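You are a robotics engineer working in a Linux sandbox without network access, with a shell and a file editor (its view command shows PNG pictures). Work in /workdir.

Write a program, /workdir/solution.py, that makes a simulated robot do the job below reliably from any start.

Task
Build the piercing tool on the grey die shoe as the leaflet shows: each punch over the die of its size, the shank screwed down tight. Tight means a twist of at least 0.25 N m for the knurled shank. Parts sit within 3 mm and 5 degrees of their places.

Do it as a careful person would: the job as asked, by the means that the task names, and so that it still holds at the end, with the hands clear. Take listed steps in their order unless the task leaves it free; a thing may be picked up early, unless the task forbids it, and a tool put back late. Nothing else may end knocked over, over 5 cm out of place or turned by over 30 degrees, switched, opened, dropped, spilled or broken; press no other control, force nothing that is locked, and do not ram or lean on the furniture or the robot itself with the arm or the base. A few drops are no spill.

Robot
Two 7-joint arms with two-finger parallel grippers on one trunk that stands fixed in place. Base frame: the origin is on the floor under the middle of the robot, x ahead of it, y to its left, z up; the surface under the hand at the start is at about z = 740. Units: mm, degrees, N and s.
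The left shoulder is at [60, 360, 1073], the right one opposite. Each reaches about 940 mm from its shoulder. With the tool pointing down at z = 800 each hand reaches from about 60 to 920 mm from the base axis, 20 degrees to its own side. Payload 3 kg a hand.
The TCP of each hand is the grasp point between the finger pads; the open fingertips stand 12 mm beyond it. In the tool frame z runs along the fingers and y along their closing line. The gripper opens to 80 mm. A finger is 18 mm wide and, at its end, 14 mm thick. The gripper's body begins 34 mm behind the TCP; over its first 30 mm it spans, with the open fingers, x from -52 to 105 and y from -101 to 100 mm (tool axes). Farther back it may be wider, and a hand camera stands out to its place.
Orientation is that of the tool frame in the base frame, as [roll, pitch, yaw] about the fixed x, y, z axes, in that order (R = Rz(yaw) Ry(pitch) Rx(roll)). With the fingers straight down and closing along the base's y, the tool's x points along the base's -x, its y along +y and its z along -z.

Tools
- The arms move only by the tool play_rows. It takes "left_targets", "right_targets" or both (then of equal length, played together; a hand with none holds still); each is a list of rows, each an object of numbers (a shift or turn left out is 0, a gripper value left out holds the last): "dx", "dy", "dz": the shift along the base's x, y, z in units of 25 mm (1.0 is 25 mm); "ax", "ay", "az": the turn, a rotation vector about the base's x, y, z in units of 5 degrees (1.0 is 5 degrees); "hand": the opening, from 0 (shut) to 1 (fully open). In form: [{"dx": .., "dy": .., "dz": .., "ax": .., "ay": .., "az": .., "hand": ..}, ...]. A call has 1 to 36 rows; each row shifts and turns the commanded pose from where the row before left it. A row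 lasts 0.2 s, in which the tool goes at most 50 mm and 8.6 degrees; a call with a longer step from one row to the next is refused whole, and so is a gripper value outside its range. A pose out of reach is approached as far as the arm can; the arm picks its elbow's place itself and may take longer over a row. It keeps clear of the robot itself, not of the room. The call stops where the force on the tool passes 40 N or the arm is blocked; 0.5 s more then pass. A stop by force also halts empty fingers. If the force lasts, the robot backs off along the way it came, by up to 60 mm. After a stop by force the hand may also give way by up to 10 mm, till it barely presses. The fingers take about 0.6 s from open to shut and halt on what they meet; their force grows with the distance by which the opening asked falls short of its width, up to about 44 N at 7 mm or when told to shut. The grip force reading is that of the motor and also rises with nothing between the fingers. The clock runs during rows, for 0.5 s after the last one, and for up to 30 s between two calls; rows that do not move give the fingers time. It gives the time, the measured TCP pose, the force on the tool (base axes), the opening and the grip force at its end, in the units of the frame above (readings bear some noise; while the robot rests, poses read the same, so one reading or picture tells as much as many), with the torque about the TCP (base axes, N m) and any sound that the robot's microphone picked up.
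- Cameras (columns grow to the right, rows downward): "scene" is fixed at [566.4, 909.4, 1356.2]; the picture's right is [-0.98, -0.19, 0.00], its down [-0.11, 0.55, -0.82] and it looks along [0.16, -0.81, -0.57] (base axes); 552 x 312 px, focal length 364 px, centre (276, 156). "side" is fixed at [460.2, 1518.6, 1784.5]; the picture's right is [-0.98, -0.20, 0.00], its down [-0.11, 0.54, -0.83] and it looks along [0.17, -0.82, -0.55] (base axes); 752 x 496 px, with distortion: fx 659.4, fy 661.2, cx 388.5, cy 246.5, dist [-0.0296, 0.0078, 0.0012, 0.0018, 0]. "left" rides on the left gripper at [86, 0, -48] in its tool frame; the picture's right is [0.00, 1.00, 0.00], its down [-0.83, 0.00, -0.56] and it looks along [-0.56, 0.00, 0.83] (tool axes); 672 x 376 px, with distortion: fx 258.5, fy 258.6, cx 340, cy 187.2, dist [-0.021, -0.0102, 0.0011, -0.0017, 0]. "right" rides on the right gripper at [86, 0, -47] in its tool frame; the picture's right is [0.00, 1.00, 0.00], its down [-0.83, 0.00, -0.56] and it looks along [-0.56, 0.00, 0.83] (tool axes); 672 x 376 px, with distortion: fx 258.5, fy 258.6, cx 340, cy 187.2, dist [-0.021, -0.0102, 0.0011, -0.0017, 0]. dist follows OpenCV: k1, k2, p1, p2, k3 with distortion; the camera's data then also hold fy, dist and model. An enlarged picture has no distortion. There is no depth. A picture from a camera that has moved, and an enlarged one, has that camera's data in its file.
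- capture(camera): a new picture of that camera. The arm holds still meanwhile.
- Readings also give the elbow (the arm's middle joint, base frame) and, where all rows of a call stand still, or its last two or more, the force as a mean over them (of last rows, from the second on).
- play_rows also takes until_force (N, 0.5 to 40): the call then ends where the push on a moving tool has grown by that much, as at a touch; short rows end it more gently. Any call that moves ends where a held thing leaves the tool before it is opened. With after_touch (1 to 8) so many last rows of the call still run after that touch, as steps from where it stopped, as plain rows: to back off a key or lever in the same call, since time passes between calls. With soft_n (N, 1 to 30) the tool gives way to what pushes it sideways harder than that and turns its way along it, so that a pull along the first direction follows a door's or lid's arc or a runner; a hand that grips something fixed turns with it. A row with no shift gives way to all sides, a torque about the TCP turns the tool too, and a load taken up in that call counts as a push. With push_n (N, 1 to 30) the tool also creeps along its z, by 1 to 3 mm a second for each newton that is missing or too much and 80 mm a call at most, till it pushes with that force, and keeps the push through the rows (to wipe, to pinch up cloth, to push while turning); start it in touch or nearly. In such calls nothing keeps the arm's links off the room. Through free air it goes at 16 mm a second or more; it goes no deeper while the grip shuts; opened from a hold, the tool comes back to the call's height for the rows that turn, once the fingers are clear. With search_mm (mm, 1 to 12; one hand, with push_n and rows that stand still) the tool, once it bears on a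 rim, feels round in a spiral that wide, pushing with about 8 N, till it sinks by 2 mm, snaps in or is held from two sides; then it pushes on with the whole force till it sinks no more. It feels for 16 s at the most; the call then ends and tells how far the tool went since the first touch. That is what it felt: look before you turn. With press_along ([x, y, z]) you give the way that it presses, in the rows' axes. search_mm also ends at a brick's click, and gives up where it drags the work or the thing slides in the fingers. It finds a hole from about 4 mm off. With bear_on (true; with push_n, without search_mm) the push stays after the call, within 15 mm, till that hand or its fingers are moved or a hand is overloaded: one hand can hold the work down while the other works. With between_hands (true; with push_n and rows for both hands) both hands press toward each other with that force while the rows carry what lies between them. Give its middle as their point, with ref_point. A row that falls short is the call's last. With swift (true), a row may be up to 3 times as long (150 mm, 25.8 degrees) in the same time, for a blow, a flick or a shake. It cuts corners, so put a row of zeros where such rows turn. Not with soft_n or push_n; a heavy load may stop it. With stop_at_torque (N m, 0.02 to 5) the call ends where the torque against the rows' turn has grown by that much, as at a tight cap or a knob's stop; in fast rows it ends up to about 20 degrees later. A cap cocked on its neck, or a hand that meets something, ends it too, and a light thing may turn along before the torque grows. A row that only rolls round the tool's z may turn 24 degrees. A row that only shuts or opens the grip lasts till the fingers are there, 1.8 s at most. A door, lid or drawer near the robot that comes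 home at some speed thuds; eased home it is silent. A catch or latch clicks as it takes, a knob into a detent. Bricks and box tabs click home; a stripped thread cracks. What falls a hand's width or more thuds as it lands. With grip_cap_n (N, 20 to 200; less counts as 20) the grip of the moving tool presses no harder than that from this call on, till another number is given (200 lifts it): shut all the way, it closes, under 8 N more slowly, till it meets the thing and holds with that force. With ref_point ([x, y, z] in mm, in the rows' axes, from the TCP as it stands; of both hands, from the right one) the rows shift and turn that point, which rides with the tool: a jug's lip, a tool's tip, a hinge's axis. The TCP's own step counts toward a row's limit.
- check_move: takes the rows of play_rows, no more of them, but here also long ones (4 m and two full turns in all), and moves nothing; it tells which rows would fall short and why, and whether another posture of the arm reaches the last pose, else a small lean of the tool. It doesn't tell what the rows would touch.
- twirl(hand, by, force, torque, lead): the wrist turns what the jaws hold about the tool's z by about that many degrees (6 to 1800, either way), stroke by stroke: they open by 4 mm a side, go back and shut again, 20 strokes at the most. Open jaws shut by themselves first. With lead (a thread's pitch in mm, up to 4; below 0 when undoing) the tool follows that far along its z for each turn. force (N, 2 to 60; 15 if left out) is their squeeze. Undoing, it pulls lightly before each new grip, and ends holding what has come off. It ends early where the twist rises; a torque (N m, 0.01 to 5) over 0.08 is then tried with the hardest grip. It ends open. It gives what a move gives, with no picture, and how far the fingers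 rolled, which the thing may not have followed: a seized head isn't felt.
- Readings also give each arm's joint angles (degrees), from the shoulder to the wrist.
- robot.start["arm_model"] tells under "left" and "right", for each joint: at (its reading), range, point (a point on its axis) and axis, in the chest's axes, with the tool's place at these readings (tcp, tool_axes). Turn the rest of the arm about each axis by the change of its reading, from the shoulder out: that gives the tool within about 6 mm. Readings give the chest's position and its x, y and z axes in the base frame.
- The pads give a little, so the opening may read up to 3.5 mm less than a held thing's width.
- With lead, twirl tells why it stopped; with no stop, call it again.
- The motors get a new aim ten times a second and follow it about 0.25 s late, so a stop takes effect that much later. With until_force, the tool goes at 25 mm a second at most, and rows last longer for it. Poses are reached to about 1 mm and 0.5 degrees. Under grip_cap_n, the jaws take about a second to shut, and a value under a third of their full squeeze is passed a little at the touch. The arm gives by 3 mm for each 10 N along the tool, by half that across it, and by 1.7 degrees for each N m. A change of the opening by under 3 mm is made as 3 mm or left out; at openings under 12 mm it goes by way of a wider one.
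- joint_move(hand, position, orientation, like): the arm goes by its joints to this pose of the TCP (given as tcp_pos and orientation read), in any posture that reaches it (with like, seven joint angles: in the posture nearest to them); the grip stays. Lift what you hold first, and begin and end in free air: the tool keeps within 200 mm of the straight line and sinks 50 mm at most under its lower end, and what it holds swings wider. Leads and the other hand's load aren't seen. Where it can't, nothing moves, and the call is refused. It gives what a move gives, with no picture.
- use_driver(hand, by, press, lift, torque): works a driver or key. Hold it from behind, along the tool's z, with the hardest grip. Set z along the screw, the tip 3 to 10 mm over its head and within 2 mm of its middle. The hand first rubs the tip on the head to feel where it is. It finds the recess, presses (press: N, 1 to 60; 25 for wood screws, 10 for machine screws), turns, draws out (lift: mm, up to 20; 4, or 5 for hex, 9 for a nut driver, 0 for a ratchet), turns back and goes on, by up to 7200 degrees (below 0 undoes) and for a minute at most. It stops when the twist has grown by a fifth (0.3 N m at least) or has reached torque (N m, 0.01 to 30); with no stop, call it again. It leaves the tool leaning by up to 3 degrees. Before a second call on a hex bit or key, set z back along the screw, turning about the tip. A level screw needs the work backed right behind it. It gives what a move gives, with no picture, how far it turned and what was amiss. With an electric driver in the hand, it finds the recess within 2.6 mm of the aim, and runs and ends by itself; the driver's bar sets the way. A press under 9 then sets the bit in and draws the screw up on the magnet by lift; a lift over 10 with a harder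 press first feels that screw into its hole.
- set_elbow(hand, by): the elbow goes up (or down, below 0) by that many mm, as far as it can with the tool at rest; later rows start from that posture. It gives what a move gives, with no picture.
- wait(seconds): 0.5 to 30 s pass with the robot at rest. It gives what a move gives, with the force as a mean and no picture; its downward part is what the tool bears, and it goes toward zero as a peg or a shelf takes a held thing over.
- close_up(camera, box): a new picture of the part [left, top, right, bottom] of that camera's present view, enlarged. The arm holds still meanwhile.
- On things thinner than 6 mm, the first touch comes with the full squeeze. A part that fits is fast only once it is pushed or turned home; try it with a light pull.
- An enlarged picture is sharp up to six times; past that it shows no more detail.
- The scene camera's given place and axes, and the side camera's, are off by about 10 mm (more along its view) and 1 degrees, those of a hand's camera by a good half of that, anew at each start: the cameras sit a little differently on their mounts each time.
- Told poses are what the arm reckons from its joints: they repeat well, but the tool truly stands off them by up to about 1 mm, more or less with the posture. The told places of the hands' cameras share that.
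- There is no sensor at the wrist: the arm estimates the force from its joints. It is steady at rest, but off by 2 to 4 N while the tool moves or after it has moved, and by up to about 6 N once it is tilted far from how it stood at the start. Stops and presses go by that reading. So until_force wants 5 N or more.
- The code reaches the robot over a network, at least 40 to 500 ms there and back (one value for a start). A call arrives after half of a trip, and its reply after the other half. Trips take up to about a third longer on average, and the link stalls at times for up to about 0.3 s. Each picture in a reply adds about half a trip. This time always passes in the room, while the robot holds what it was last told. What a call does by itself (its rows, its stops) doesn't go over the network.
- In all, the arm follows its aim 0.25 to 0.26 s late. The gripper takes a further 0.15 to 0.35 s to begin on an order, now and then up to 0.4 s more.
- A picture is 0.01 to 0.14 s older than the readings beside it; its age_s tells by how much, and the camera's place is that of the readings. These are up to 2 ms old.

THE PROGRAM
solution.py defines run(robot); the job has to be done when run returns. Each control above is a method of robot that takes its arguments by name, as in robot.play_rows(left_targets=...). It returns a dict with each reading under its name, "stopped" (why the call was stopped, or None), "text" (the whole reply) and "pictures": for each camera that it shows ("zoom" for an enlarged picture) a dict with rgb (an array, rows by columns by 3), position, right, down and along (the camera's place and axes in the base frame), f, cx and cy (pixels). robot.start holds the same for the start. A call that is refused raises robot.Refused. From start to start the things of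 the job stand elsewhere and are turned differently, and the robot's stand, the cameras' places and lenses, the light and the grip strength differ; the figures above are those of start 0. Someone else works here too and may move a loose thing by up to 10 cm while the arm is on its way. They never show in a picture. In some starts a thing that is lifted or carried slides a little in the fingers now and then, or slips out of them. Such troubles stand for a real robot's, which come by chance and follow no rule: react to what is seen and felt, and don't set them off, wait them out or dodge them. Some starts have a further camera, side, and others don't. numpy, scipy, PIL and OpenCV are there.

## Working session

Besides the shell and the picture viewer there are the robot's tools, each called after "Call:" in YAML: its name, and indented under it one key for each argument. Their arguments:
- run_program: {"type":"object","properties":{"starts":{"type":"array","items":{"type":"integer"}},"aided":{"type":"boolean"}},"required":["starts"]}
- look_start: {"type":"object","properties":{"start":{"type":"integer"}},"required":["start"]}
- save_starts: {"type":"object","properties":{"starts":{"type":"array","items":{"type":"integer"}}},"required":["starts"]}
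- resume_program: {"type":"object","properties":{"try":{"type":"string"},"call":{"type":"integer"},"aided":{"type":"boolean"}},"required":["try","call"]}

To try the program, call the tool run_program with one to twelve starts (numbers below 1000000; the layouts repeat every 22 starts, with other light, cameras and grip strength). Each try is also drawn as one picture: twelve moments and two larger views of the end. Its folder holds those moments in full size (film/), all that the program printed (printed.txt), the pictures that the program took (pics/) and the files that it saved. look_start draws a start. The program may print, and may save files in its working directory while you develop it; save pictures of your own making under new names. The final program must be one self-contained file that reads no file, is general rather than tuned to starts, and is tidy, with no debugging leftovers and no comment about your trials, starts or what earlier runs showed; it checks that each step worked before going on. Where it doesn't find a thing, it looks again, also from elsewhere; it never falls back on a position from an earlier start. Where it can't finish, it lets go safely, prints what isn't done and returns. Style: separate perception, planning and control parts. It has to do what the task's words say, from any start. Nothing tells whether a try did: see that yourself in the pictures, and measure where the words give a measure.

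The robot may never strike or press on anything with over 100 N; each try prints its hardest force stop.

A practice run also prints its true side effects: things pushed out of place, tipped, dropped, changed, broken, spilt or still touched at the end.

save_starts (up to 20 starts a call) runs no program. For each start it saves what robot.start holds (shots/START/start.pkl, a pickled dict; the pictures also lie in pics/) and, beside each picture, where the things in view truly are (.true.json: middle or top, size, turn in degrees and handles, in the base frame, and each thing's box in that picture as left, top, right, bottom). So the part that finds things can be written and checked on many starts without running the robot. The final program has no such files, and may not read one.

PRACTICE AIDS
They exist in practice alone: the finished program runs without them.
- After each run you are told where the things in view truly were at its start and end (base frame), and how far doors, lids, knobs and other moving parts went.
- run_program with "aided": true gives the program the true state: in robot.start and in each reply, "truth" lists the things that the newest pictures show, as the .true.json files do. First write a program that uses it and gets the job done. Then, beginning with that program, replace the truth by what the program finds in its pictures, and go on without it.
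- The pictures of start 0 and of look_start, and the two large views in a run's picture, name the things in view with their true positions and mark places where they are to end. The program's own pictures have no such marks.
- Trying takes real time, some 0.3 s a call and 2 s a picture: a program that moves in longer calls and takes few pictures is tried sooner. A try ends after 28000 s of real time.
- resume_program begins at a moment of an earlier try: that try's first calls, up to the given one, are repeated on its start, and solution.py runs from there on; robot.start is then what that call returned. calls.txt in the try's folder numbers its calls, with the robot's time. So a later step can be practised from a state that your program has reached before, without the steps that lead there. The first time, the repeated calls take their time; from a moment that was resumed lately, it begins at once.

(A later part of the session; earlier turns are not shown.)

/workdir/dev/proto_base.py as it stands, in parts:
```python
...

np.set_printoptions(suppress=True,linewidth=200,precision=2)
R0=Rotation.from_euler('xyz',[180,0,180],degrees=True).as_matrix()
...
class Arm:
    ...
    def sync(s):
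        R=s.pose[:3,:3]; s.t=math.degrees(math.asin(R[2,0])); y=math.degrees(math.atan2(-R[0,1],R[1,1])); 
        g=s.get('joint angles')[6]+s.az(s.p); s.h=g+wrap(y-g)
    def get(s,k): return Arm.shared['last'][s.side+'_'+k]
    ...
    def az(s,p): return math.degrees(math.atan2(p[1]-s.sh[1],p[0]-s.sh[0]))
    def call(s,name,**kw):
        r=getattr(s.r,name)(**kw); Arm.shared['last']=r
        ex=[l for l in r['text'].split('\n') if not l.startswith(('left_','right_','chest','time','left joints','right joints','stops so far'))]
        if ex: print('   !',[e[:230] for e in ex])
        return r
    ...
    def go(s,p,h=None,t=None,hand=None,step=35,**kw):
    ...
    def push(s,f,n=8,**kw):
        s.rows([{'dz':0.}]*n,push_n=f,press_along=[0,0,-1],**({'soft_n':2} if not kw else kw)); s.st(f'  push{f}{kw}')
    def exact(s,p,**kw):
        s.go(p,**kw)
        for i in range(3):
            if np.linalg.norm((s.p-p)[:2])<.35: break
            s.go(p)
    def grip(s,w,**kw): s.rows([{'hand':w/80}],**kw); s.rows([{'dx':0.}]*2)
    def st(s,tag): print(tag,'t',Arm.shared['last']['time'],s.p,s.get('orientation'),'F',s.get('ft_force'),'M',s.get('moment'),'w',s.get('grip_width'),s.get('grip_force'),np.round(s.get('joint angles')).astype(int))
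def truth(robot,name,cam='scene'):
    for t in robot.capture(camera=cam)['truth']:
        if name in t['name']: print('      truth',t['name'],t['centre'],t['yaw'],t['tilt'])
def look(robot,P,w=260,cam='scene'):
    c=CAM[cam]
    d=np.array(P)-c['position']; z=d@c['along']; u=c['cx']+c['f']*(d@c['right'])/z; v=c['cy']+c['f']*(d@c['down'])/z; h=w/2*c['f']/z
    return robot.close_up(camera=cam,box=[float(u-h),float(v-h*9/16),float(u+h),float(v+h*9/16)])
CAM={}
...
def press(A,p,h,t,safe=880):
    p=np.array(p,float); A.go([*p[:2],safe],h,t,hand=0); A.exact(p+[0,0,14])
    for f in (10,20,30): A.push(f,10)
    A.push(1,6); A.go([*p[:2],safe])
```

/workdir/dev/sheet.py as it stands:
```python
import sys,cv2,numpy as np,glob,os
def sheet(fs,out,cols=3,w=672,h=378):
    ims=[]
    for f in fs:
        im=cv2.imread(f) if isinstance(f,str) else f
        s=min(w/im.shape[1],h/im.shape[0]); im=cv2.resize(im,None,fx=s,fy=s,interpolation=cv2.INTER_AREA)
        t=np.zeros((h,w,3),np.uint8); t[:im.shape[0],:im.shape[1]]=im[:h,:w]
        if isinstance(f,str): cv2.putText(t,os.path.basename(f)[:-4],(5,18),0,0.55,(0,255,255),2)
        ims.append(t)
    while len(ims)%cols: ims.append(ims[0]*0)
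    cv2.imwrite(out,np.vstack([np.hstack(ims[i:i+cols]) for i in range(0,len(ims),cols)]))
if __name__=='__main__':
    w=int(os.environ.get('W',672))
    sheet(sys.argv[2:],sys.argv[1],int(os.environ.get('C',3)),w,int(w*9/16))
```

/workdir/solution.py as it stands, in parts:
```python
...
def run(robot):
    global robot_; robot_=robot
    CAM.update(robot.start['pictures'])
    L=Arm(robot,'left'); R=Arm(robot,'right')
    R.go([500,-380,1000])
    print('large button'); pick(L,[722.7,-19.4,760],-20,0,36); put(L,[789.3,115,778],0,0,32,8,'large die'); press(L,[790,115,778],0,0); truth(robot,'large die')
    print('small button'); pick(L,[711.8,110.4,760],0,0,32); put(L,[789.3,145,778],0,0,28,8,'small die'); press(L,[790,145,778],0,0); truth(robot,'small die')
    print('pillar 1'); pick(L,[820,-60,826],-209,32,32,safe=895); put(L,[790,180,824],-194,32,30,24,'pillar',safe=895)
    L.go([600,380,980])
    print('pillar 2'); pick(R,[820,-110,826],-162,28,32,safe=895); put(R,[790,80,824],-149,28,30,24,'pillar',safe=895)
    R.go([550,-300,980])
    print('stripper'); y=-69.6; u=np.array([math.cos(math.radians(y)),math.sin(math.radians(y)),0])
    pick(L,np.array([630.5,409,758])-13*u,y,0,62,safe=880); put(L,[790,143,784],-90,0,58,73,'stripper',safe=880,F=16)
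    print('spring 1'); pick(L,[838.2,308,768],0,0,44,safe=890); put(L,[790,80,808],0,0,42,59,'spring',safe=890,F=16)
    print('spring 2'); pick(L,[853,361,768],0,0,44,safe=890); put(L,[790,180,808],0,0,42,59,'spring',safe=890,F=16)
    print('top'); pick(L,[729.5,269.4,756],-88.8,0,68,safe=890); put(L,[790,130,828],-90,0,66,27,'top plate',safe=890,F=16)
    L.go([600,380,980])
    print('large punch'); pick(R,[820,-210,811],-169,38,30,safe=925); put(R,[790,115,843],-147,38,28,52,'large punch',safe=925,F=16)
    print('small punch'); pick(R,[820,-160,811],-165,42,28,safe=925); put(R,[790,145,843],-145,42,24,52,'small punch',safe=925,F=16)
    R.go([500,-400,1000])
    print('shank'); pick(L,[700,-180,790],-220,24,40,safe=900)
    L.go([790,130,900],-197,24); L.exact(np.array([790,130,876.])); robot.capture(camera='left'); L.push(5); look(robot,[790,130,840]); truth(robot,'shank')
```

```bash
cd /workdir && P=runs/010_start0/pics && W=672 C=2 python3 dev/sheet.py v/a.png $P/000_left.png $P/026_left.png $P/129_left.png $P/243_left.png $P/291_left.png $P/296_left.png && cat runs/010_start0/calls.txt | sed -n 1,60p | cut -c1-160
```

```text
1 2.2 s play_rows
2 3.1 s play_rows
3 6.4 s play_rows
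4 7.8 s play_rows
5 8.7 s play_rows
6 9.6 s play_rows
7 10.4 s play_rows
8 11.7 s play_rows
9 12.6 s play_rows
10 13.4 s play_rows
11 14.7 s play_rows
12 15.8 s play_rows
13 17.7 s play_rows
14 18.9 s play_rows
15 19.1 s capture
16 20.9 s play_rows
17 22.5 s play_rows
18 23.4 s play_rows
19 24.3 s play_rows
20 25.1 s play_rows
21 26.0 s play_rows
22 26.2 s capture
23 28.1 s play_rows
24 32.3 s play_rows
25 34.4 s play_rows
26 36.5 s play_rows
27 38.5 s play_rows
28 40.4 s play_rows
29 42.3 s play_rows
30 42.4 s close_up
31 43.8 s play_rows
32 44.9 s play_rows
33 46.7 s play_rows
34 46.9 s capture
35 48.4 s play_rows
36 49.8 s play_rows
37 50.6 s play_rows
38 51.5 s play_rows
39 52.4 s play_rows
40 55.1 s play_rows
41 57.7 s play_rows
42 60.4 s play_rows
43 62.3 s play_rows
44 63.6 s play_rows
45 63.7 s capture
46 64.7 s play_rows
47 66.1 s play_rows
48 67.3 s play_rows
49 68.2 s play_rows
50 69.1 s play_rows
51 70.0 s play_rows
52 71.3 s play_rows
53 72.3 s play_rows
54 73.2 s play_rows
55 74.7 s play_rows
56 75.8 s play_rows
57 77.5 s play_rows
58 78.7 s play_rows
59 78.9 s capture
60 80.2 s play_rows
```

View /workdir/v/a.png

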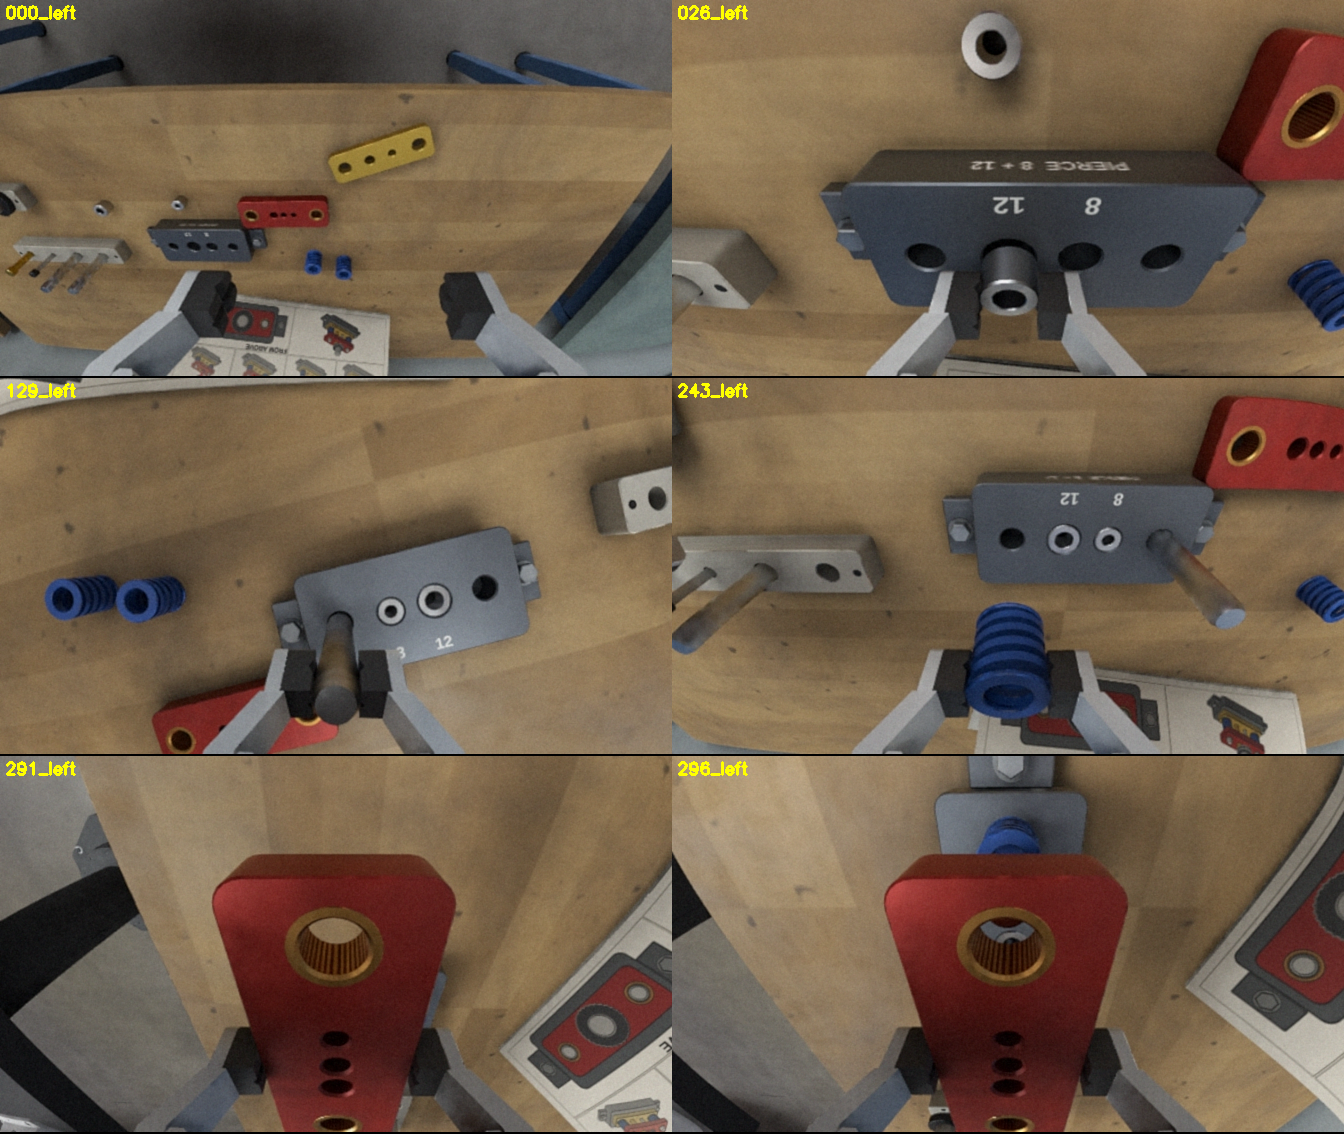

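```bash
cd /workdir && grep -n -E "capture|close_up" runs/010_start0/calls.txt | cut -d: -f2 | tr '\n' ';' ; echo; grep -n -m12 -A14 "^pillar 1" runs/010_start0/printed.txt | cut -c1-220; grep -m3 "joints allow" -r runs/00[2-9]*/printed.txt | cut -c1-250; python3 - <<'E'
import pickle
s=pickle.load(open('shots/0/start.pkl','rb'))
print(s.keys())
for side in ('left','right'):
    m=s['arm_model'][side]
    print(side, {k:v for k,v in m.items() if k!='joints'} if isinstance(m,dict) else '')
    for j in m['joints']: print(j)
print(s['text'][:1500])
E
```

```text
15 19.1 s capture;22 26.2 s capture;30 42.4 s close_up;34 46.9 s capture;45 63.7 s capture;59 78.9 s capture;66 85.7 s capture;74 104.0 s close_up;78 108.3 s capture;88 124.1 s capture;101 143.3 s capture;107 149.5 s capture;114 162.7 s close_up;118 167.6 s capture;144 197.9 s capture;157 208.8 s capture;161 225.5 s close_up;166 229.8 s capture;182 249.7 s capture;186 254.5 s capture;191 267.0 s close_up;195 271.7 s capture;205 284.9 s capture;210 291.4 s capture;215 304.0 s close_up;219 308.7 s capture;231 323.9 s capture;235 327.8 s capture;239 336.8 s close_up;243 341.2 s capture;256 357.9 s capture;260 363.4 s capture;264 370.2 s close_up;268 374.3 s capture;296 400.9 s capture;309 411.9 s capture;312 415.8 s close_up;317 420.2 s capture;344 444.2 s capture;357 455.2 s capture;360 459.2 s close_up;365 463.6 s capture;383 481.1 s capture;389 486.8 s capture;391 489.4 s close_up;392 489.6 s capture;
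41:pillar 1
42- gripped t 140.1 [820.2 -59.8 825.7] [179.8, -32.3, -29.2] F [0.9, 0.7, -1.6] M [-0.24, 0.04, -0.24] w 15.8 44.6 [  13   73   27   55  -42   27 -162]
43- out t 141.9 [820.4 -59.3 856.1] [-179.7, -32.0, -29.0] F [0.3, 0.5, -2.6] M [-0.25, -0.11, -0.2] w 15.8 43.9 [  12   69   27   58  -42   29 -161]
44- lifted t 143.2 [819.8 -60.5 895.4] [-179.7, -32.1, -28.9] F [-0.6, 0.3, -1.7] M [-0.22, -0.39, -0.22] w 15.8 44.2 [  12   65   29   60  -41   31 -161]
45- hover t 149.3 [790.3 180.1 850.4] [-179.6, -32.2, -14.4] F [0.3, 1.5, -1.1] M [-0.27, -0.05, -0.19] w 15.8 43.8 [  -5   46   17   97  -49    9 -144]
46-  push5{} t 151.4 [790.4 179.9 840.6] [-179.7, -32.2, -14.3] F [0.2, 1.1, -1.3] M [-0.52, 0.09, -0.27] w 15.8 44.2 [  -4   48   16   96  -49    8 -144]
47-  push5{} t 154.3 [789.8 178.8 828. ] [-178.6, -32.4, -14.6] F [-1.8, 0.0, 5.1] M [-0.31, 0.19, -0.27] w 15.8 43.9 [  -1   48   12   95  -51    7 -141]
48-  push10{} t 156.4 [789.6 178.9 828. ] [-178.6, -32.6, -14.5] F [-0.9, -0.4, 7.7] M [-0.34, 0.15, -0.21] w 15.8 44.0 [  -1   48   12   95  -51    6 -140]
49-  push16{} t 158.6 [789.7 178.9 828. ] [-178.6, -32.7, -14.5] F [0.0, 0.3, 13.2] M [-0.36, 0.04, -0.25] w 15.8 44.0 [  -1   48   12   95  -51    6 -140]
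50-  push22{} t 160.6 [789.8 178.9 827.9] [-178.6, -32.6, -14.6] F [-1.1, 0.5, 19.8] M [-0.4, 0.1, -0.23] w 15.8 44.0 [  -1   49   12   95  -51    6 -140]
51-  push1{} t 162.5 [789.3 179.1 828. ] [-178.6, -32.9, -14.6] F [-1.6, -0.8, 2.5] M [-0.42, 0.17, -0.22] w 15.8 44.2 [  -1   48   12   96  -52    6 -140]
52- open t 165.9 [789.4 179.1 828. ] [-178.6, -32.8, -14.5] F [0.1, 0.3, -0.2] M [-0.25, -0.04, -0.21] w 29.8 0.1 [  -1   48   12   96  -51    6 -140]
53-      truth guide pillar [790.0, 180.0, 792.0] -74.0 0
54-      truth guide pillar [820.0, -110.0, 790.0] -90.0 0
55-pillar 2
runs/002_start0/printed.txt:left joints allow a turn about the tool's z of: [260.0, -100.0]
runs/002_start0/printed.txt:left joints allow a turn about the tool's z of: [240.0, -110.0]
runs/003_start0/printed.txt:left joints allow a turn about the tool's z of: [230.0, -130.0]
runs/004_start0/printed.txt:right joints allow a turn about the tool's z of: [240.0, -160.0]
runs/004_start0/printed.txt:left joints allow a turn about the tool's z of: [320.0, 0.0]
dict_keys(['stopped', 'text', 'time', 'left_tcp_pos', 'left_orientation', 'left_ft_force', 'left_moment', 'left_grip_width', 'left_grip_force', 'left_joint angles', 'left_elbow', 'right_tcp_pos', 'right_orientation', 'right_ft_force', 'right_moment', 'right_grip_width', 'right_grip_force', 'right_joint angles', 'right_elbow', 'chest position', 'chest axes', 'pictures', 'arm_model'])
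left {'at': [-0.36, -4.03, 0.52, 133.7, 0.06, 50.38, 0.09], 'range': [[-164.0, 164.0], [-99.0, 99.0], [-164.0, 164.0], [6.0, 174.0], [-164.0, 164.0], [-33.0, 179.0], [-209.0, 119.0]], 'point': [[60.0, 360.0, 0.0], [60.0, 360.0, 0.0], [37.8, 359.9, 315.2], [120.1, 359.6, 321.0], [468.3, 358.8, 139.4], [468.3, 358.8, 139.4], [556.2, 358.5, 32.3]], 'axis': [[0.0, 0.0, -1.0], [-0.0063, 1.0, 0.0], [0.0703, 0.0004, -0.9975], [0.0028, 1.0, 0.0006], [-0.7698, 0.0018, 0.6383], [0.0021, 1.0, -0.0002], [0.0008, 0.0002, 1.0]], 'slides': [False, False, False, False, False, False, False], 'tcp': [556.2, 358.5, -67.7], 'tool_axes': [[-1.0, 0.0005, 0.0008], [0.0005, 1.0, -0.0002], [-0.0008, -0.0002, -1.0]]}Traceback (most recent call last):
  File "<stdin>", line 7, in <module>
KeyError: 'joints'
```

```bash
cd /workdir && python3 - <<'E'
import pickle
s=pickle.load(open('shots/0/start.pkl','rb'))
print(s['arm_model']['right']); print(s['arm_model'].keys())
E
python3 - <<'E'
import re
s=open('/workdir/dev/proto_base.py').read()
print(s[s.index('np.set_printoptions'):][:200])
s=s.replace("g=s.get('joint angles')[6]+s.az(s.p)","g=s.get('joint angles')[6]*(1 if s.side=='left' else -1)+s.az(s.p)")
s=s.replace("if ex: print('   !',[e[:230] for e in ex])","if ex: print('   !',[e[:200] for e in ex])\n        if 'out of reach' in r['text']: raise RuntimeError('reach')")
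s=s.replace("def look(robot,P,w=260,cam='scene'):\n    c=CAM[cam]","def look(robot,P,w=260,cam='scene'):\n    if cam not in CAM: CAM.update(robot.capture(camera=cam)['pictures'])\n    c=CAM[cam]")
open('/workdir/dev/proto_base.py','w').write(s)
E
tail -32 dev/proto_base.py | head -12
```

```text
{'at': [20.45, 5.4, 5.09, 115.61, -0.57, 59.01, 25.83], 'range': [[-164.0, 164.0], [-99.0, 99.0], [-164.0, 164.0], [6.0, 174.0], [-164.0, 164.0], [-33.0, 179.0], [-209.0, 119.0]], 'point': [[60.0, -360.0, 0.0], [60.0, -360.0, 0.0], [87.9, -349.6, 314.6], [162.0, -314.2, 306.9], [497.0, -153.1, 179.9], [497.0, -153.1, 179.9], [576.2, -114.8, 72.9]], 'axis': [[0.0, 0.0, 1.0], [-0.3493, 0.937, 0.0], [0.0882, 0.0329, 0.9956], [-0.4307, 0.9025, 0.0084], [0.7718, 0.3731, -0.5149], [-0.4353, 0.9003, -0.0001], [0.0001, -0.0001, -1.0]], 'slides': [False, False, False, False, False, False, False], 'tcp': [576.2, -114.8, -27.1], 'tool_axes': [[-1.0, 0.0004, -0.0001], [0.0004, 1.0, -0.0001], [0.0001, -0.0001, -1.0]]}
dict_keys(['left', 'right'])
np.set_printoptions(suppress=True,linewidth=200,precision=2)
R0=Rotation.from_euler('xyz',[180,0,180],degrees=True).as_matrix()
def att(h,t=0): return turn([0,0,h])@turn([0,t,0])@R0
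class Arm:
    sha
        for i in range(3):
            if np.linalg.norm((s.p-p)[:2])<.35: break
            s.go(p)
    def grip(s,w,**kw): s.rows([{'hand':w/80}],**kw); s.rows([{'dx':0.}]*2)
    def st(s,tag): print(tag,'t',Arm.shared['last']['time'],s.p,s.get('orientation'),'F',s.get('ft_force'),'M',s.get('moment'),'w',s.get('grip_width'),s.get('grip_force'),np.round(s.get('joint angles')).astype(int))
def truth(robot,name,cam='scene'):
    for t in robot.capture(camera=cam)['truth']:
        if name in t['name']: print('      truth',t['name'],t['centre'],t['yaw'],t['tilt'])
def look(robot,P,w=260,cam='scene'):
    if cam not in CAM: CAM.update(robot.capture(camera=cam)['pictures'])
    c=CAM[cam]
    d=np.array(P)-c['position']; z=d@c['along']; u=c['cx']+c['f']*(d@c['right'])/z; v=c['cy']+c['f']*(d@c['down'])/z; h=w/2*c['f']/z
```

```bash
cd /workdir && cat dev/proto_base.py > solution.py && cat >> solution.py <<'E'

def pick(A,p,h,t,w,safe=880):
    A.go([*A.p[:2],max(A.p[2],safe)])
    A.go([*p[:2],safe],h,t,hand=w); A.exact(np.array(p)+[0,0,25]); A.exact(p,step=10); A.grip(0); A.st(' gripped')
    A.go([*p[:2],p[2]+30],step=6); A.go([*p[:2],safe]); A.st(' lifted'); robot_.capture(camera=A.side)
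def put(A,p,h,t,w,travel,name,safe=880,F=10):
    p=np.array(p,float)
    A.go([*p[:2],safe],h,t); A.go(p+[0,0,travel+8],step=20); A.exact(p+[0,0,travel+3]); A.st(' hover'); robot_.capture(camera=A.side)
    A.push(5,6)
    if A.p[2]>p[2]+travel-2.5: A.push(8,4,search_mm=3)
    for f in (5,F):
        if A.p[2]>p[2]+1: A.push(f,int(min(36,6+(A.p[2]-p[2])/2)))
    A.push(1,6); look(robot_,[790,130,810])
    A.grip(w); A.st(' open'); A.go([*A.p[:2],safe],step=20); truth(robot_,name)
def where(name):
    for t in robot_.capture(camera='scene')['truth']:
        if name in t['name']: print('  at',t['centre'],t['yaw']); return np.array(t['centre']),t['yaw']
def run(robot):
    global robot_; robot_=robot
    Arm.shared['last']=robot.start
    r=robot.play_rows(left_targets=[{'dx':0.}]); robot.start.update({k:v for k,v in r.items() if k!='pictures'})
    L=Arm(robot,'left'); R=Arm(robot,'right')
    L.go([600,380,980]); L.go([600,380,980],-70,0)
    print('pillar 2'); pick(R,[820,-110,826],198,28,32,safe=895); put(R,[790,80,828],211,28,30,20,'pillar',safe=895)
    R.go([550,-300,980])
    print('stripper'); c,y=where('stripper'); L.go([*c[:2],880],y,0); c,y=where('stripper'); u=np.array([math.cos(math.radians(y)),math.sin(math.radians(y)),0])
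    pick(L,np.r_[c[:2],758]-13*u,y,0,62,safe=880); put(L,[790,143,784],-90,0,58,72,'stripper',safe=880)
    print('spring 1'); pick(L,[838.2,308,768],0,0,44,safe=890); put(L,[790,80,808],0,0,42,58,'spring',safe=890)
    print('spring 2'); pick(L,[853,361,768],0,0,44,safe=890); put(L,[790,180,808],0,0,42,58,'spring',safe=890)
    print('top'); pick(L,[729.5,269.4,756],-88.8,0,68,safe=890); put(L,[790,130,828],-90,0,66,26,'top plate',safe=890)
    L.go([600,380,980])
    print('large punch'); pick(R,[820,-210,809],191,38,30,safe=925); put(R,[790,115,837],213,38,28,56,'large punch',safe=925)
    print('small punch'); pick(R,[820,-160,809],195,42,28,safe=925); put(R,[790,145,837],215,42,24,56,'small punch',safe=925)
    R.go([500,-400,1000])
    print('shank'); pick(L,[700,-180,790],-220,24,40,safe=900)
    L.go([790,130,900],-197,24); L.exact(np.array([790,130,876.])); robot.capture(camera='left'); L.push(5); look(robot,[790,130,840]); truth(robot,'shank')
E
```

```text
(no output)
```

Call:
resume_program:
  try: "010_start0"
  call: 118
  aided: true

```text
start 0: the program ran to its end; ended at 466 s after 217 calls; force stops 0; side effects: pt shank is still touched; picture: runs/011_start0/film.png
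truly, at the start (base frame, mm): stripper plate middle [631.0, 409.0, 747.0], turned -70.0 degrees; top plate middle [730.0, 269.0, 748.0], turned -89.0 degrees; guide pillar middle [820.0, -60.0, 790.0], turned -90.0 degrees; small die button middle [712.0, 110.0, 748.0], turned -68.0 degrees; blue die spring middle [838.0, 308.0, 756.0], turned -67.0 degrees; small punch middle [820.0, -160.0, 777.0], turned -90.0 degrees; guide pillar middle [820.0, -110.0, 790.0], turned -90.0 degrees; large die button middle [723.0, -19.0, 748.0], turned -93.0 degrees; blue die spring middle [853.0, 361.0, 756.0], turned -76.0 degrees; large punch middle [820.0, -210.0, 777.0], turned -90.0 degrees; knurled shank middle [700.0, -180.0, 772.0], turned -90.0 degrees
truly, at the end (base frame, mm): stripper plate middle [695.0, 443.0, 747.0], turned -71.0 degrees; top plate middle [790.0, 131.0, 806.0], turned -90.0 degrees; guide pillar middle [790.0, 180.0, 792.0], turned -77.0 degrees; small die button middle [790.0, 145.0, 758.0], turned -67.0 degrees; blue die spring middle [790.0, 80.0, 782.0], turned -68.0 degrees; small punch middle [790.0, 145.0, 790.0], turned -78.0 degrees; guide pillar middle [790.0, 80.0, 792.0], turned -76.0 degrees; large die button middle [790.0, 115.0, 758.0], turned -73.0 degrees; blue die spring middle [790.0, 180.0, 782.0], turned -87.0 degrees; large punch middle [790.0, 116.0, 790.0], turned -89.0 degrees; knurled shank middle [791.0, 129.0, 844.0], turned -67.0 degrees; leaflet middle [1082.0, 238.0, 873.0], turned -103.0 degrees
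-0.08, 0.03, -0.03] w 16.1 44.2 [  18   63   22   64  -39   21 -159]
  push5{} t 385.5 [789.4 114.6 879.8] [-179.5, -37.9, 32.7] F [-0.2, 1.1, -2.7] M [0.21, 0.15, -0.12] w 16.1 44.1 [  18   64   22   63  -39   20 -159]
  push5{} t 391.6 [789.8 115.3 842. ] [177.8, -38.3, 35.7] F [0.5, 0.5, -4.1] M [0.04, -0.1, -0.14] w 16.1 44.2 [  19   69   20   60  -41   18 -159]
  push10{} t 393.9 [790.4 115.5 831.9] [177.7, -37.5, 36.6] F [0.8, 1.2, 7.3] M [-0.27, 0.24, -0.08] w 15.9 44.0 [  19   71   21   58  -41   18 -161]
  push1{} t 395.7 [790.2 115.6 831.9] [177.9, -37.3, 36.4] F [1.0, 2.1, 0.9] M [-0.21, 0.25, -0.08] w 15.9 44.4 [  19   71   21   58  -41   19 -161]
 open t 398.1 [790.1 116.  832.5] [177.8, -37.3, 36.6] F [1.3, 3.6, 2.4] M [-0.19, 0.25, -0.06] w 27.8 0.0 [  19   71   21   58  -41   19 -161]
      truth large punch [790.0, 114.0, 799.0] -66.0 1
small punch
 gripped t 412.5 [ 819.7 -159.7  808.4] [-179.9, -41.9, 15.3] F [-0.6, 0.8, -1.3] M [-0.07, -0.01, 0.12] w 11.8 44.1 [  10   56   -2   87  -49   -8 -135]
 lifted t 415.9 [ 820.  -159.6  925.4] [180.0, -42.3, 14.9] F [-1.5, 1.3, -2.2] M [0.01, -0.08, -0.24] w 11.8 44.5 [   2   42   10   95  -43    2 -145]
 hover t 420.6 [790.3 144.9 896. ] [-179.8, -42.0, 35.0] F [-0.1, 0.9, 0.5] M [-0.13, 0.11, -0.12] w 11.8 43.8 [  20   67   24   58  -42   19 -159]
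  push5{} t 422.7 [790.2 144.7 882.5] [-179.8, -42.0, 35.0] F [-0.2, 0.6, 0.1] M [-0.05, 0.16, 0.12] w 11.8 44.2 [  20   69   24   56  -42   18 -158]
  push5{} t 429.0 [789.9 145.3 833.1] [177.8, -43.6, 34.9] F [-2.1, 2.3, 4.2] M [-0.32, -0.07, -0.33] w 11.8 43.4 [  24   75   17   51  -44   14 -153]
  push1{} t 430.8 [790.1 144.8 833.1] [177.9, -43.4, 34.8] F [-1.6, 2.2, 1.6] M [-0.15, 0.05, -0.25] w 11.8 44.4 [  24   75   18   51  -44   14 -153]
 open t 433.4 [790.3 144.1 832.3] [177.9, -43.4, 34.7] F [0.9, -0.8, -0.3] M [-0.2, 0.1, -0.23] w 23.6 0.0 [  24   75   17   51  -44   14 -153]
      truth small punch [790.0, 145.0, 790.0] -78.0 1
shank
 gripped t 454.2 [ 699.7 -179.1  790.2] [179.7, -24.2, -39.8] F [-0.6, 1.6, 0.1] M [-0.38, -0.02, -0.17] w 24.6 43.2 [-124  -70  156   61   37   31 -197]
 lifted t 457.3 [ 700.6 -179.9  899.8] [179.9, -24.0, -39.9] F [0.8, 1.2, -2.3] M [-0.21, 0.01, -0.07] w 24.6 44.0 [-121  -59  151   66   35   38 -196]
  push5{} t 465.3 [790.1 129.8 861.9] [179.9, -23.9, -16.8] F [0.5, 1.5, -2.5] M [-0.32, -0.06, 0.03] w 24.4 44.3 [-137  -50  151   90   44   26 -206]
      truth knurled shank [791.0, 129.0, 844.0] -67.0 0
```

```bash
cd /workdir && cut -c1-175 runs/011_start0/printed.txt | head -75
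```

```text
pillar 2
 gripped t 191.3 [ 820.1 -110.1  825.9] [-179.9, -28.3, 17.8] F [-0.3, 1.0, -0.3] M [-0.22, -0.19, 0.08] w 15.9 43.9 [   2   56   18   81  -37   18 -157]
 lifted t 194.4 [ 820.1 -110.2  894.2] [-179.8, -27.7, 17.8] F [1.1, 1.0, -2.7] M [-0.02, 0.15, -0.04] w 15.9 44.3 [   0   49   22   84  -32   24 -160]
 hover t 201.3 [790.3  80.7 851.9] [-180.0, -27.7, 31.3] F [0.6, -0.2, -1.3] M [-0.09, 0.15, 0.07] w 15.9 43.5 [  16   65   24   62  -35   31 -164]
  push5{} t 203.4 [790.4  80.1 839.3] [180.0, -27.9, 31.4] F [0.0, 1.2, -0.5] M [-0.05, -0.02, -0.01] w 15.9 43.2 [  16   67   24   61  -35   30 -164]
  push5{} t 206.3 [790.1  80.3 827.9] [179.9, -28.1, 31.4] F [-0.6, -1.5, 4.4] M [0.07, 0.14, 0.15] w 15.9 44.4 [  16   68   23   60  -36   29 -163]
  push1{} t 208.3 [790.3  80.2 828.1] [179.9, -27.9, 31.4] F [-0.1, -0.2, -1.2] M [-0.02, 0.1, 0.11] w 15.9 44.3 [  16   68   24   60  -36   29 -164]
 open t 210.9 [790.3  80.2 828.5] [179.9, -27.9, 31.4] F [-1.3, -0.5, 0.3] M [0.03, 0.22, 0.02] w 29.8 0.0 [  16   68   24   60  -36   29 -164]
      truth guide pillar [790.0, 180.0, 792.0] -74.0 0
      truth guide pillar [790.0, 80.0, 792.0] -76.0 0
stripper
  at [631.0, 409.0, 747.0] -70.0
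  at [631.0, 409.0, 747.0] -70.0
 gripped t 226.6 [626.5 421.2 757.9] [179.8, 0.2, 109.6] F [-0.5, 0.4, 0.2] M [-0.08, -0.24, -0.04] w 0.0 32.1 [-141  -49  136  116   57   38 -113]
 lifted t 229.8 [626.  421.2 879.8] [179.7, -0.3, 110.1] F [0.1, 1.0, -1.0] M [-0.27, -0.12, -0.25] w 0.0 32.5 [-129  -37  121  121   44   47 -105]
 hover t 236.1 [789.7 143.  859.5] [-179.9, 0.2, 90.1] F [-0.1, -0.1, -0.1] M [-0.11, -0.14, 0.01] w 0.0 32.4 [-138  -62  137   66   41   66  -90]
  push5{} t 238.3 [789.7 142.9 846.1] [-179.9, 0.2, 90.1] F [-0.5, -0.4, -0.2] M [-0.09, -0.29, 0.07] w 0.0 32.4 [-138  -64  138   66   42   65  -91]
  push5{} t 246.1 [788.9 143.3 779.4] [179.0, 0.8, 86.5] F [-2.1, 0.4, 4.6] M [-0.15, -0.21, -0.07] w 0.0 32.3 [-139  -69  140   65   45   59  -96]
  push1{} t 248.0 [788.9 143.4 779.4] [179.0, 0.9, 86.5] F [-0.6, 0.2, 0.9] M [-0.18, -0.25, -0.08] w 0.0 32.1 [-139  -69  140   65   45   59  -96]
 open t 250.8 [789.  143.3 779.9] [179.0, 0.9, 86.5] F [-0.7, 0.2, 0.7] M [-0.18, -0.26, -0.1] w 58.3 0.1 [-139  -69  140   65   45   59  -96]
      truth stripper plate [695.0, 443.0, 747.0] -71.0 0
spring 1
 gripped t 268.0 [838.6 307.7 768.8] [-179.8, 0.2, -179.9] F [-0.9, 1.0, 2.1] M [-0.38, -0.1, -0.12] w 27.9 43.7 [-151  -82  125   51   60   69  -14]
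 lifted t 270.9 [838.  308.4 889.2] [-179.8, -0.2, -179.9] F [-0.6, -0.4, -1.0] M [0.04, -0.19, -0.19] w 27.9 43.6 [-149  -71  122   55   55   77  -14]
 hover t 277.6 [790.4  79.8 869.4] [180.0, 0.3, 179.7] F [-0.3, 0.5, -0.4] M [-0.08, -0.08, -0.05] w 27.9 43.7 [-132  -73  122   55   56   76    2]
  push5{} t 279.7 [790.2  79.7 857.5] [180.0, 0.2, 179.7] F [-0.7, 1.1, -0.5] M [-0.13, -0.19, -0.04] w 27.9 43.7 [-132  -74  123   55   57   75    2]
  push5{} t 286.4 [790.7  80.2 804.5] [-179.6, 0.4, 179.3] F [-0.2, 0.6, 4.8] M [0.28, -0.05, -0.08] w 27.9 44.4 [-133  -78  124   53   59   71    2]
  push1{} t 288.3 [790.5  80.3 805.2] [-179.4, 0.3, 179.3] F [-0.3, 0.8, 0.0] M [-0.15, -0.06, -0.13] w 27.9 43.9 [-133  -78  124   53   59   71    2]
 open t 290.9 [790.4  80.3 804.9] [-179.4, 0.3, 178.8] F [-0.2, 0.7, 0.7] M [-0.12, -0.05, -0.14] w 41.9 0.1 [-133  -78  124   53   59   71    1]
      truth blue die spring [790.0, 80.0, 782.0] -69.0 0
      truth blue die spring [853.0, 361.0, 756.0] -76.0 0
spring 2
 gripped t 306.8 [853.5 361.5 767.9] [179.9, 0.0, -180.0] F [-0.4, 0.3, 0.0] M [-0.21, -0.14, -0.08] w 27.8 44.5 [-160  -86  123   39   61   73  -14]
 lifted t 309.9 [853.  360.9 889.2] [180.0, -0.1, 179.9] F [-1.2, -0.2, -1.7] M [-0.01, -0.28, -0.05] w 27.8 43.8 [-156  -75  118   46   60   81  -16]
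 hover t 313.8 [790.3 179.9 868.7] [179.7, 0.0, 180.0] F [-1.9, -0.7, -0.8] M [-0.09, -0.22, -0.09] w 27.8 44.4 [-131  -69  120   69   58   73   -9]
  push5{} t 315.9 [790.7 179.9 855.2] [179.8, 0.0, 180.0] F [-1.7, -0.4, -0.1] M [-0.18, -0.29, -0.12] w 27.8 44.4 [-131  -70  120   68   59   72   -9]
  push5{} t 322.4 [790.9 179.5 804.8] [178.6, 1.1, -179.5] F [-2.1, 0.0, 4.8] M [-0.26, -0.29, -0.03] w 27.8 43.8 [-132  -74  122   68   61   67   -9]
  push1{} t 324.2 [790.1 180.2 805. ] [178.6, 1.0, -179.5] F [-1.6, 0.5, 0.5] M [-0.2, -0.27, 0.0] w 27.8 44.1 [-131  -74  122   68   61   67   -9]
 open t 326.8 [790.1 180.2 805.2] [178.7, 1.0, -179.5] F [-1.6, 0.5, 1.1] M [-0.15, -0.26, -0.01] w 41.9 0.1 [-132  -74  122   68   61   67   -9]
      truth blue die spring [790.0, 79.0, 782.0] -68.0 0
      truth blue die spring [790.0, 180.0, 782.0] -87.0 0
top
 gripped t 342.1 [729.3 269.7 756.7] [-179.6, 0.0, 91.5] F [0.9, 1.4, 1.9] M [-0.31, -0.08, 0.03] w 51.8 44.0 [-133  -64  132   91   56   53 -110]
 lifted t 345.1 [728.9 269.9 889.4] [179.6, 0.3, 90.9] F [-1.1, 1.2, -4.3] M [-0.45, -0.49, 0.05] w 51.8 44.0 [-127  -51  124   95   48   61 -108]
 hover t 351.8 [790.7 130.3 857.6] [-179.9, -0.1, 90.3] F [-0.8, 0.8, -2.9] M [-0.18, -0.26, 0.0] w 51.8 43.8 [-134  -67  129   63   49   70  -91]
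  push5{} t 353.9 [790.4 130.1 845.8] [-179.9, 0.0, 90.3] F [-0.8, 0.2, -2.4] M [-0.18, -0.21, 0.05] w 51.8 44.1 [-134  -68  130   63   50   69  -91]
  push5{} t 357.4 [789.7 130.4 819. ] [179.4, 0.9, 89.3] F [-0.2, 1.2, -2.3] M [-0.29, -0.18, -0.09] w 51.8 43.6 [-134  -70  131   64   52   66  -93]
  push1{} t 359.3 [789.6 130.3 819. ] [179.4, 0.9, 89.3] F [0.0, 1.1, -2.0] M [-0.28, -0.17, -0.08] w 51.8 43.4 [-134  -70  131   64   52   66  -93]
 open t 361.8 [790.2 130.4 818.4] [179.9, 1.0, 89.3] F [-0.4, 0.8, -0.2] M [-0.22, -0.26, -0.06] w 65.7 0.0 [-135  -70  131   63   52   66  -93]
      truth top plate [790.0, 130.0, 806.0] -90.0 0
large punch
 gripped t 375.4 [ 820.8 -209.7  809. ] [-179.5, -37.8, 11.1] F [-1.0, 2.2, -0.7] M [0.0, -0.03, -0.04] w 16.1 44.0 [   4   54    3   91  -41   -3 -145]
 lifted t 378.5 [ 819.8 -209.6  924.3] [-179.8, -38.0, 11.0] F [0.9, 0.2, -1.8] M [-0.01, 0.17, -0.01] w 15.9 44.3 [  -4   41   14   97  -40    7 -150]
 hover t 383.4 [789.9 115.3 897. ] [179.7, -38.1, 33.2] F [0.7, 1.3, -1.1] M [-0.08, 0.03, -0.03] w 16.1 44.2 [  18   63   22   64  -39   21 -159]
  push5{} t 385.5 [789.4 114.6 879.8] [-179.5, -37.9, 32.7] F [-0.2, 1.1, -2.7] M [0.21, 0.15, -0.12] w 16.1 44.1 [  18   64   22   63  -39   20 -159]
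  push5{} t 391.6 [789.8 115.3 842. ] [177.8, -38.3, 35.7] F [0.5, 0.5, -4.1] M [0.04, -0.1, -0.14] w 16.1 44.2 [  19   69   20   60  -41   18 -159]
  push10{} t 393.9 [790.4 115.5 831.9] [177.7, -37.5, 36.6] F [0.8, 1.2, 7.3] M [-0.27, 0.24, -0.08] w 15.9 44.0 [  19   71   21   58  -41   18 -161]
  push1{} t 395.7 [790.2 115.6 831.9] [177.9, -37.3, 36.4] F [1.0, 2.1, 0.9] M [-0.21, 0.25, -0.08] w 15.9 44.4 [  19   71   21   58  -41   19 -161]
 open t 398.1 [790.1 116.  832.5] [177.8, -37.3, 36.6] F [1.3, 3.6, 2.4] M [-0.19, 0.25, -0.06] w 27.8 0.0 [  19   71   21   58  -41   19 -161]
      truth large punch [790.0, 114.0, 799.0] -66.0 1
small punch
 gripped t 412.5 [ 819.7 -159.7  808.4] [-179.9, -41.9, 15.3] F [-0.6, 0.8, -1.3] M [-0.07, -0.01, 0.12] w 11.8 44.1 [  10   56   -2   87  -49   -8 -135]
 lifted t 415.9 [ 820.  -159.6  925.4] [180.0, -42.3, 14.9] F [-1.5, 1.3, -2.2] M [0.01, -0.08, -0.24] w 11.8 44.5 [   2   42   10   95  -43    2 -145]
 hover t 420.6 [790.3 144.9 896. ] [-179.8, -42.0, 35.0] F [-0.1, 0.9, 0.5] M [-0.13, 0.11, -0.12] w 11.8 43.8 [  20   67   24   58  -42   19 -159]
  push5{} t 422.7 [790.2 144.7 882.5] [-179.8, -42.0, 35.0] F [-0.2, 0.6, 0.1] M [-0.05, 0.16, 0.12] w 11.8 44.2 [  20   69   24   56  -42   18 -158]
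  push5{} t 429.0 [789.9 145.3 833.1] [177.8, -43.6, 34.9] F [-2.1, 2.3, 4.2] M [-0.32, -0.07, -0.33] w 11.8 43.4 [  24   75   17   51  -44   14 -153]
  push1{} t 430.8 [790.1 144.8 833.1] [177.9, -43.4, 34.8] F [-1.6, 2.2, 1.6] M [-0.15, 0.05, -0.25] w 11.8 44.4 [  24   75   18   51  -44   14 -153]
 open t 433.4 [790.3 144.1 832.3] [177.9, -43.4, 34.7] F [0.9, -0.8, -0.3] M [-0.2, 0.1, -0.23] w 23.6 0.0 [  24   75   17   51  -44   14 -153]
      truth small punch [790.0, 145.0, 790.0] -78.0 1
shank
 gripped t 454.2 [ 699.7 -179.1  790.2] [179.7, -24.2, -39.8] F [-0.6, 1.6, 0.1] M [-0.38, -0.02, -0.17] w 24.6 43.2 [-124  -70  156   61   37   31 -197]
 lifted t 457.3 [ 700.6 -179.9  899.8] [179.9, -24.0, -39.9] F [0.8, 1.2, -2.3] M [-0.21, 0.01, -0.07] w 24.6 44.0 [-121  -59  151   66   35   38 -196]
  push5{} t 465.3 [790.1 129.8 861.9] [179.9, -23.9, -16.8] F [0.5, 1.5, -2.5] M [-0.32, -0.06, 0.03] w 24.4 44.3 [-137  -50  151   90   44   26 -206]
      truth knurled shank [791.0, 129.0, 844.0] -67.0 0
```

View /workdir/runs/011_start0/film.png

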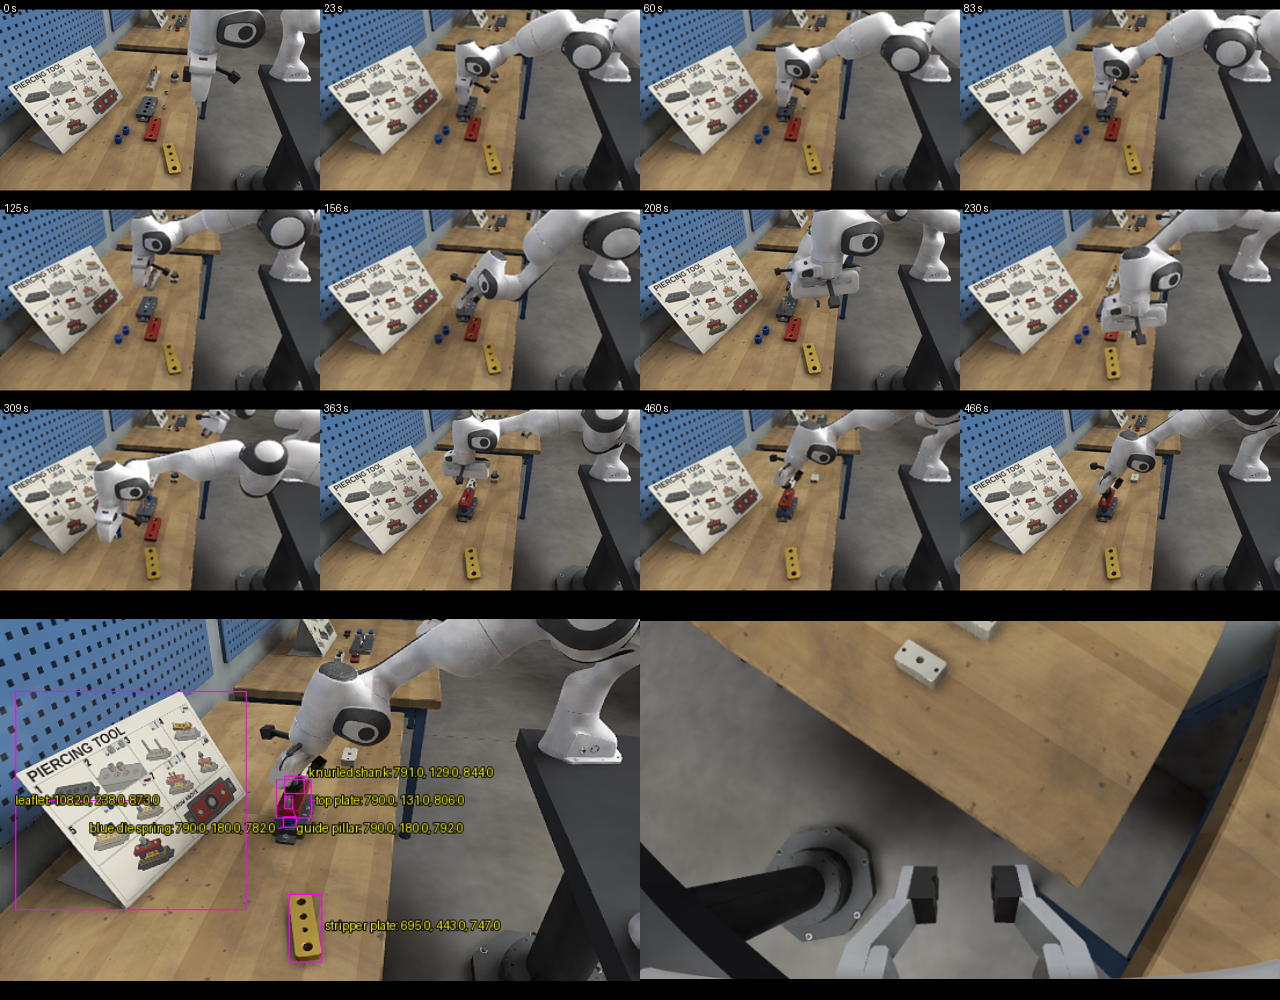

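```bash
cd /workdir
grep -E "capture|close_up" runs/011_start0/calls.txt | sed -n 12,30p | tr '\n' ';'
```

```text
107 149.5 s capture;114 162.7 s close_up;118 167.6 s capture;135 194.6 s capture;142 201.5 s capture;146 208.5 s capture;147 208.7 s close_up;151 212.6 s capture;153 216.3 s capture;155 218.0 s capture;165 229.9 s capture;171 236.3 s capture;175 248.2 s close_up;179 252.8 s capture;194 271.1 s capture;201 277.8 s capture;205 288.4 s close_up;209 292.7 s capture;222 310.1 s capture;
```

```bash
cd /workdir && python3 - <<'E'
s=open('solution.py').read()
a=s.index("    L.go([600,380,980]); L.go([600,380,980],-70,0)"); b=s.index("    print('stripper')")
s=s[:a]+s[b:]
s=s.replace("put(R,[790,115,837]","put(R,[790,115,846]").replace("put(R,[790,145,837]","put(R,[790,145,846]").replace("38,28,56,","38,28,47,").replace("42,24,56,","42,24,47,")
s=s.replace("    L.go([600,380,980])\n","    L.go([680,400,980])\n")
s=s.replace("L.push(5); look(robot,[790,130,840]); truth(robot,'shank')","L.push(5,10); L.push(8,10); L.push(1,6); look(robot,[790,130,840]); truth(robot,'shank'); truth(robot,'punch'); L.grip(45); truth(robot,'shank'); L.go([790,130,910]); truth(robot,'shank'); look(robot,[790,130,840])")
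open('solution.py','w').write(s)
E
```

```text
(no output)
```

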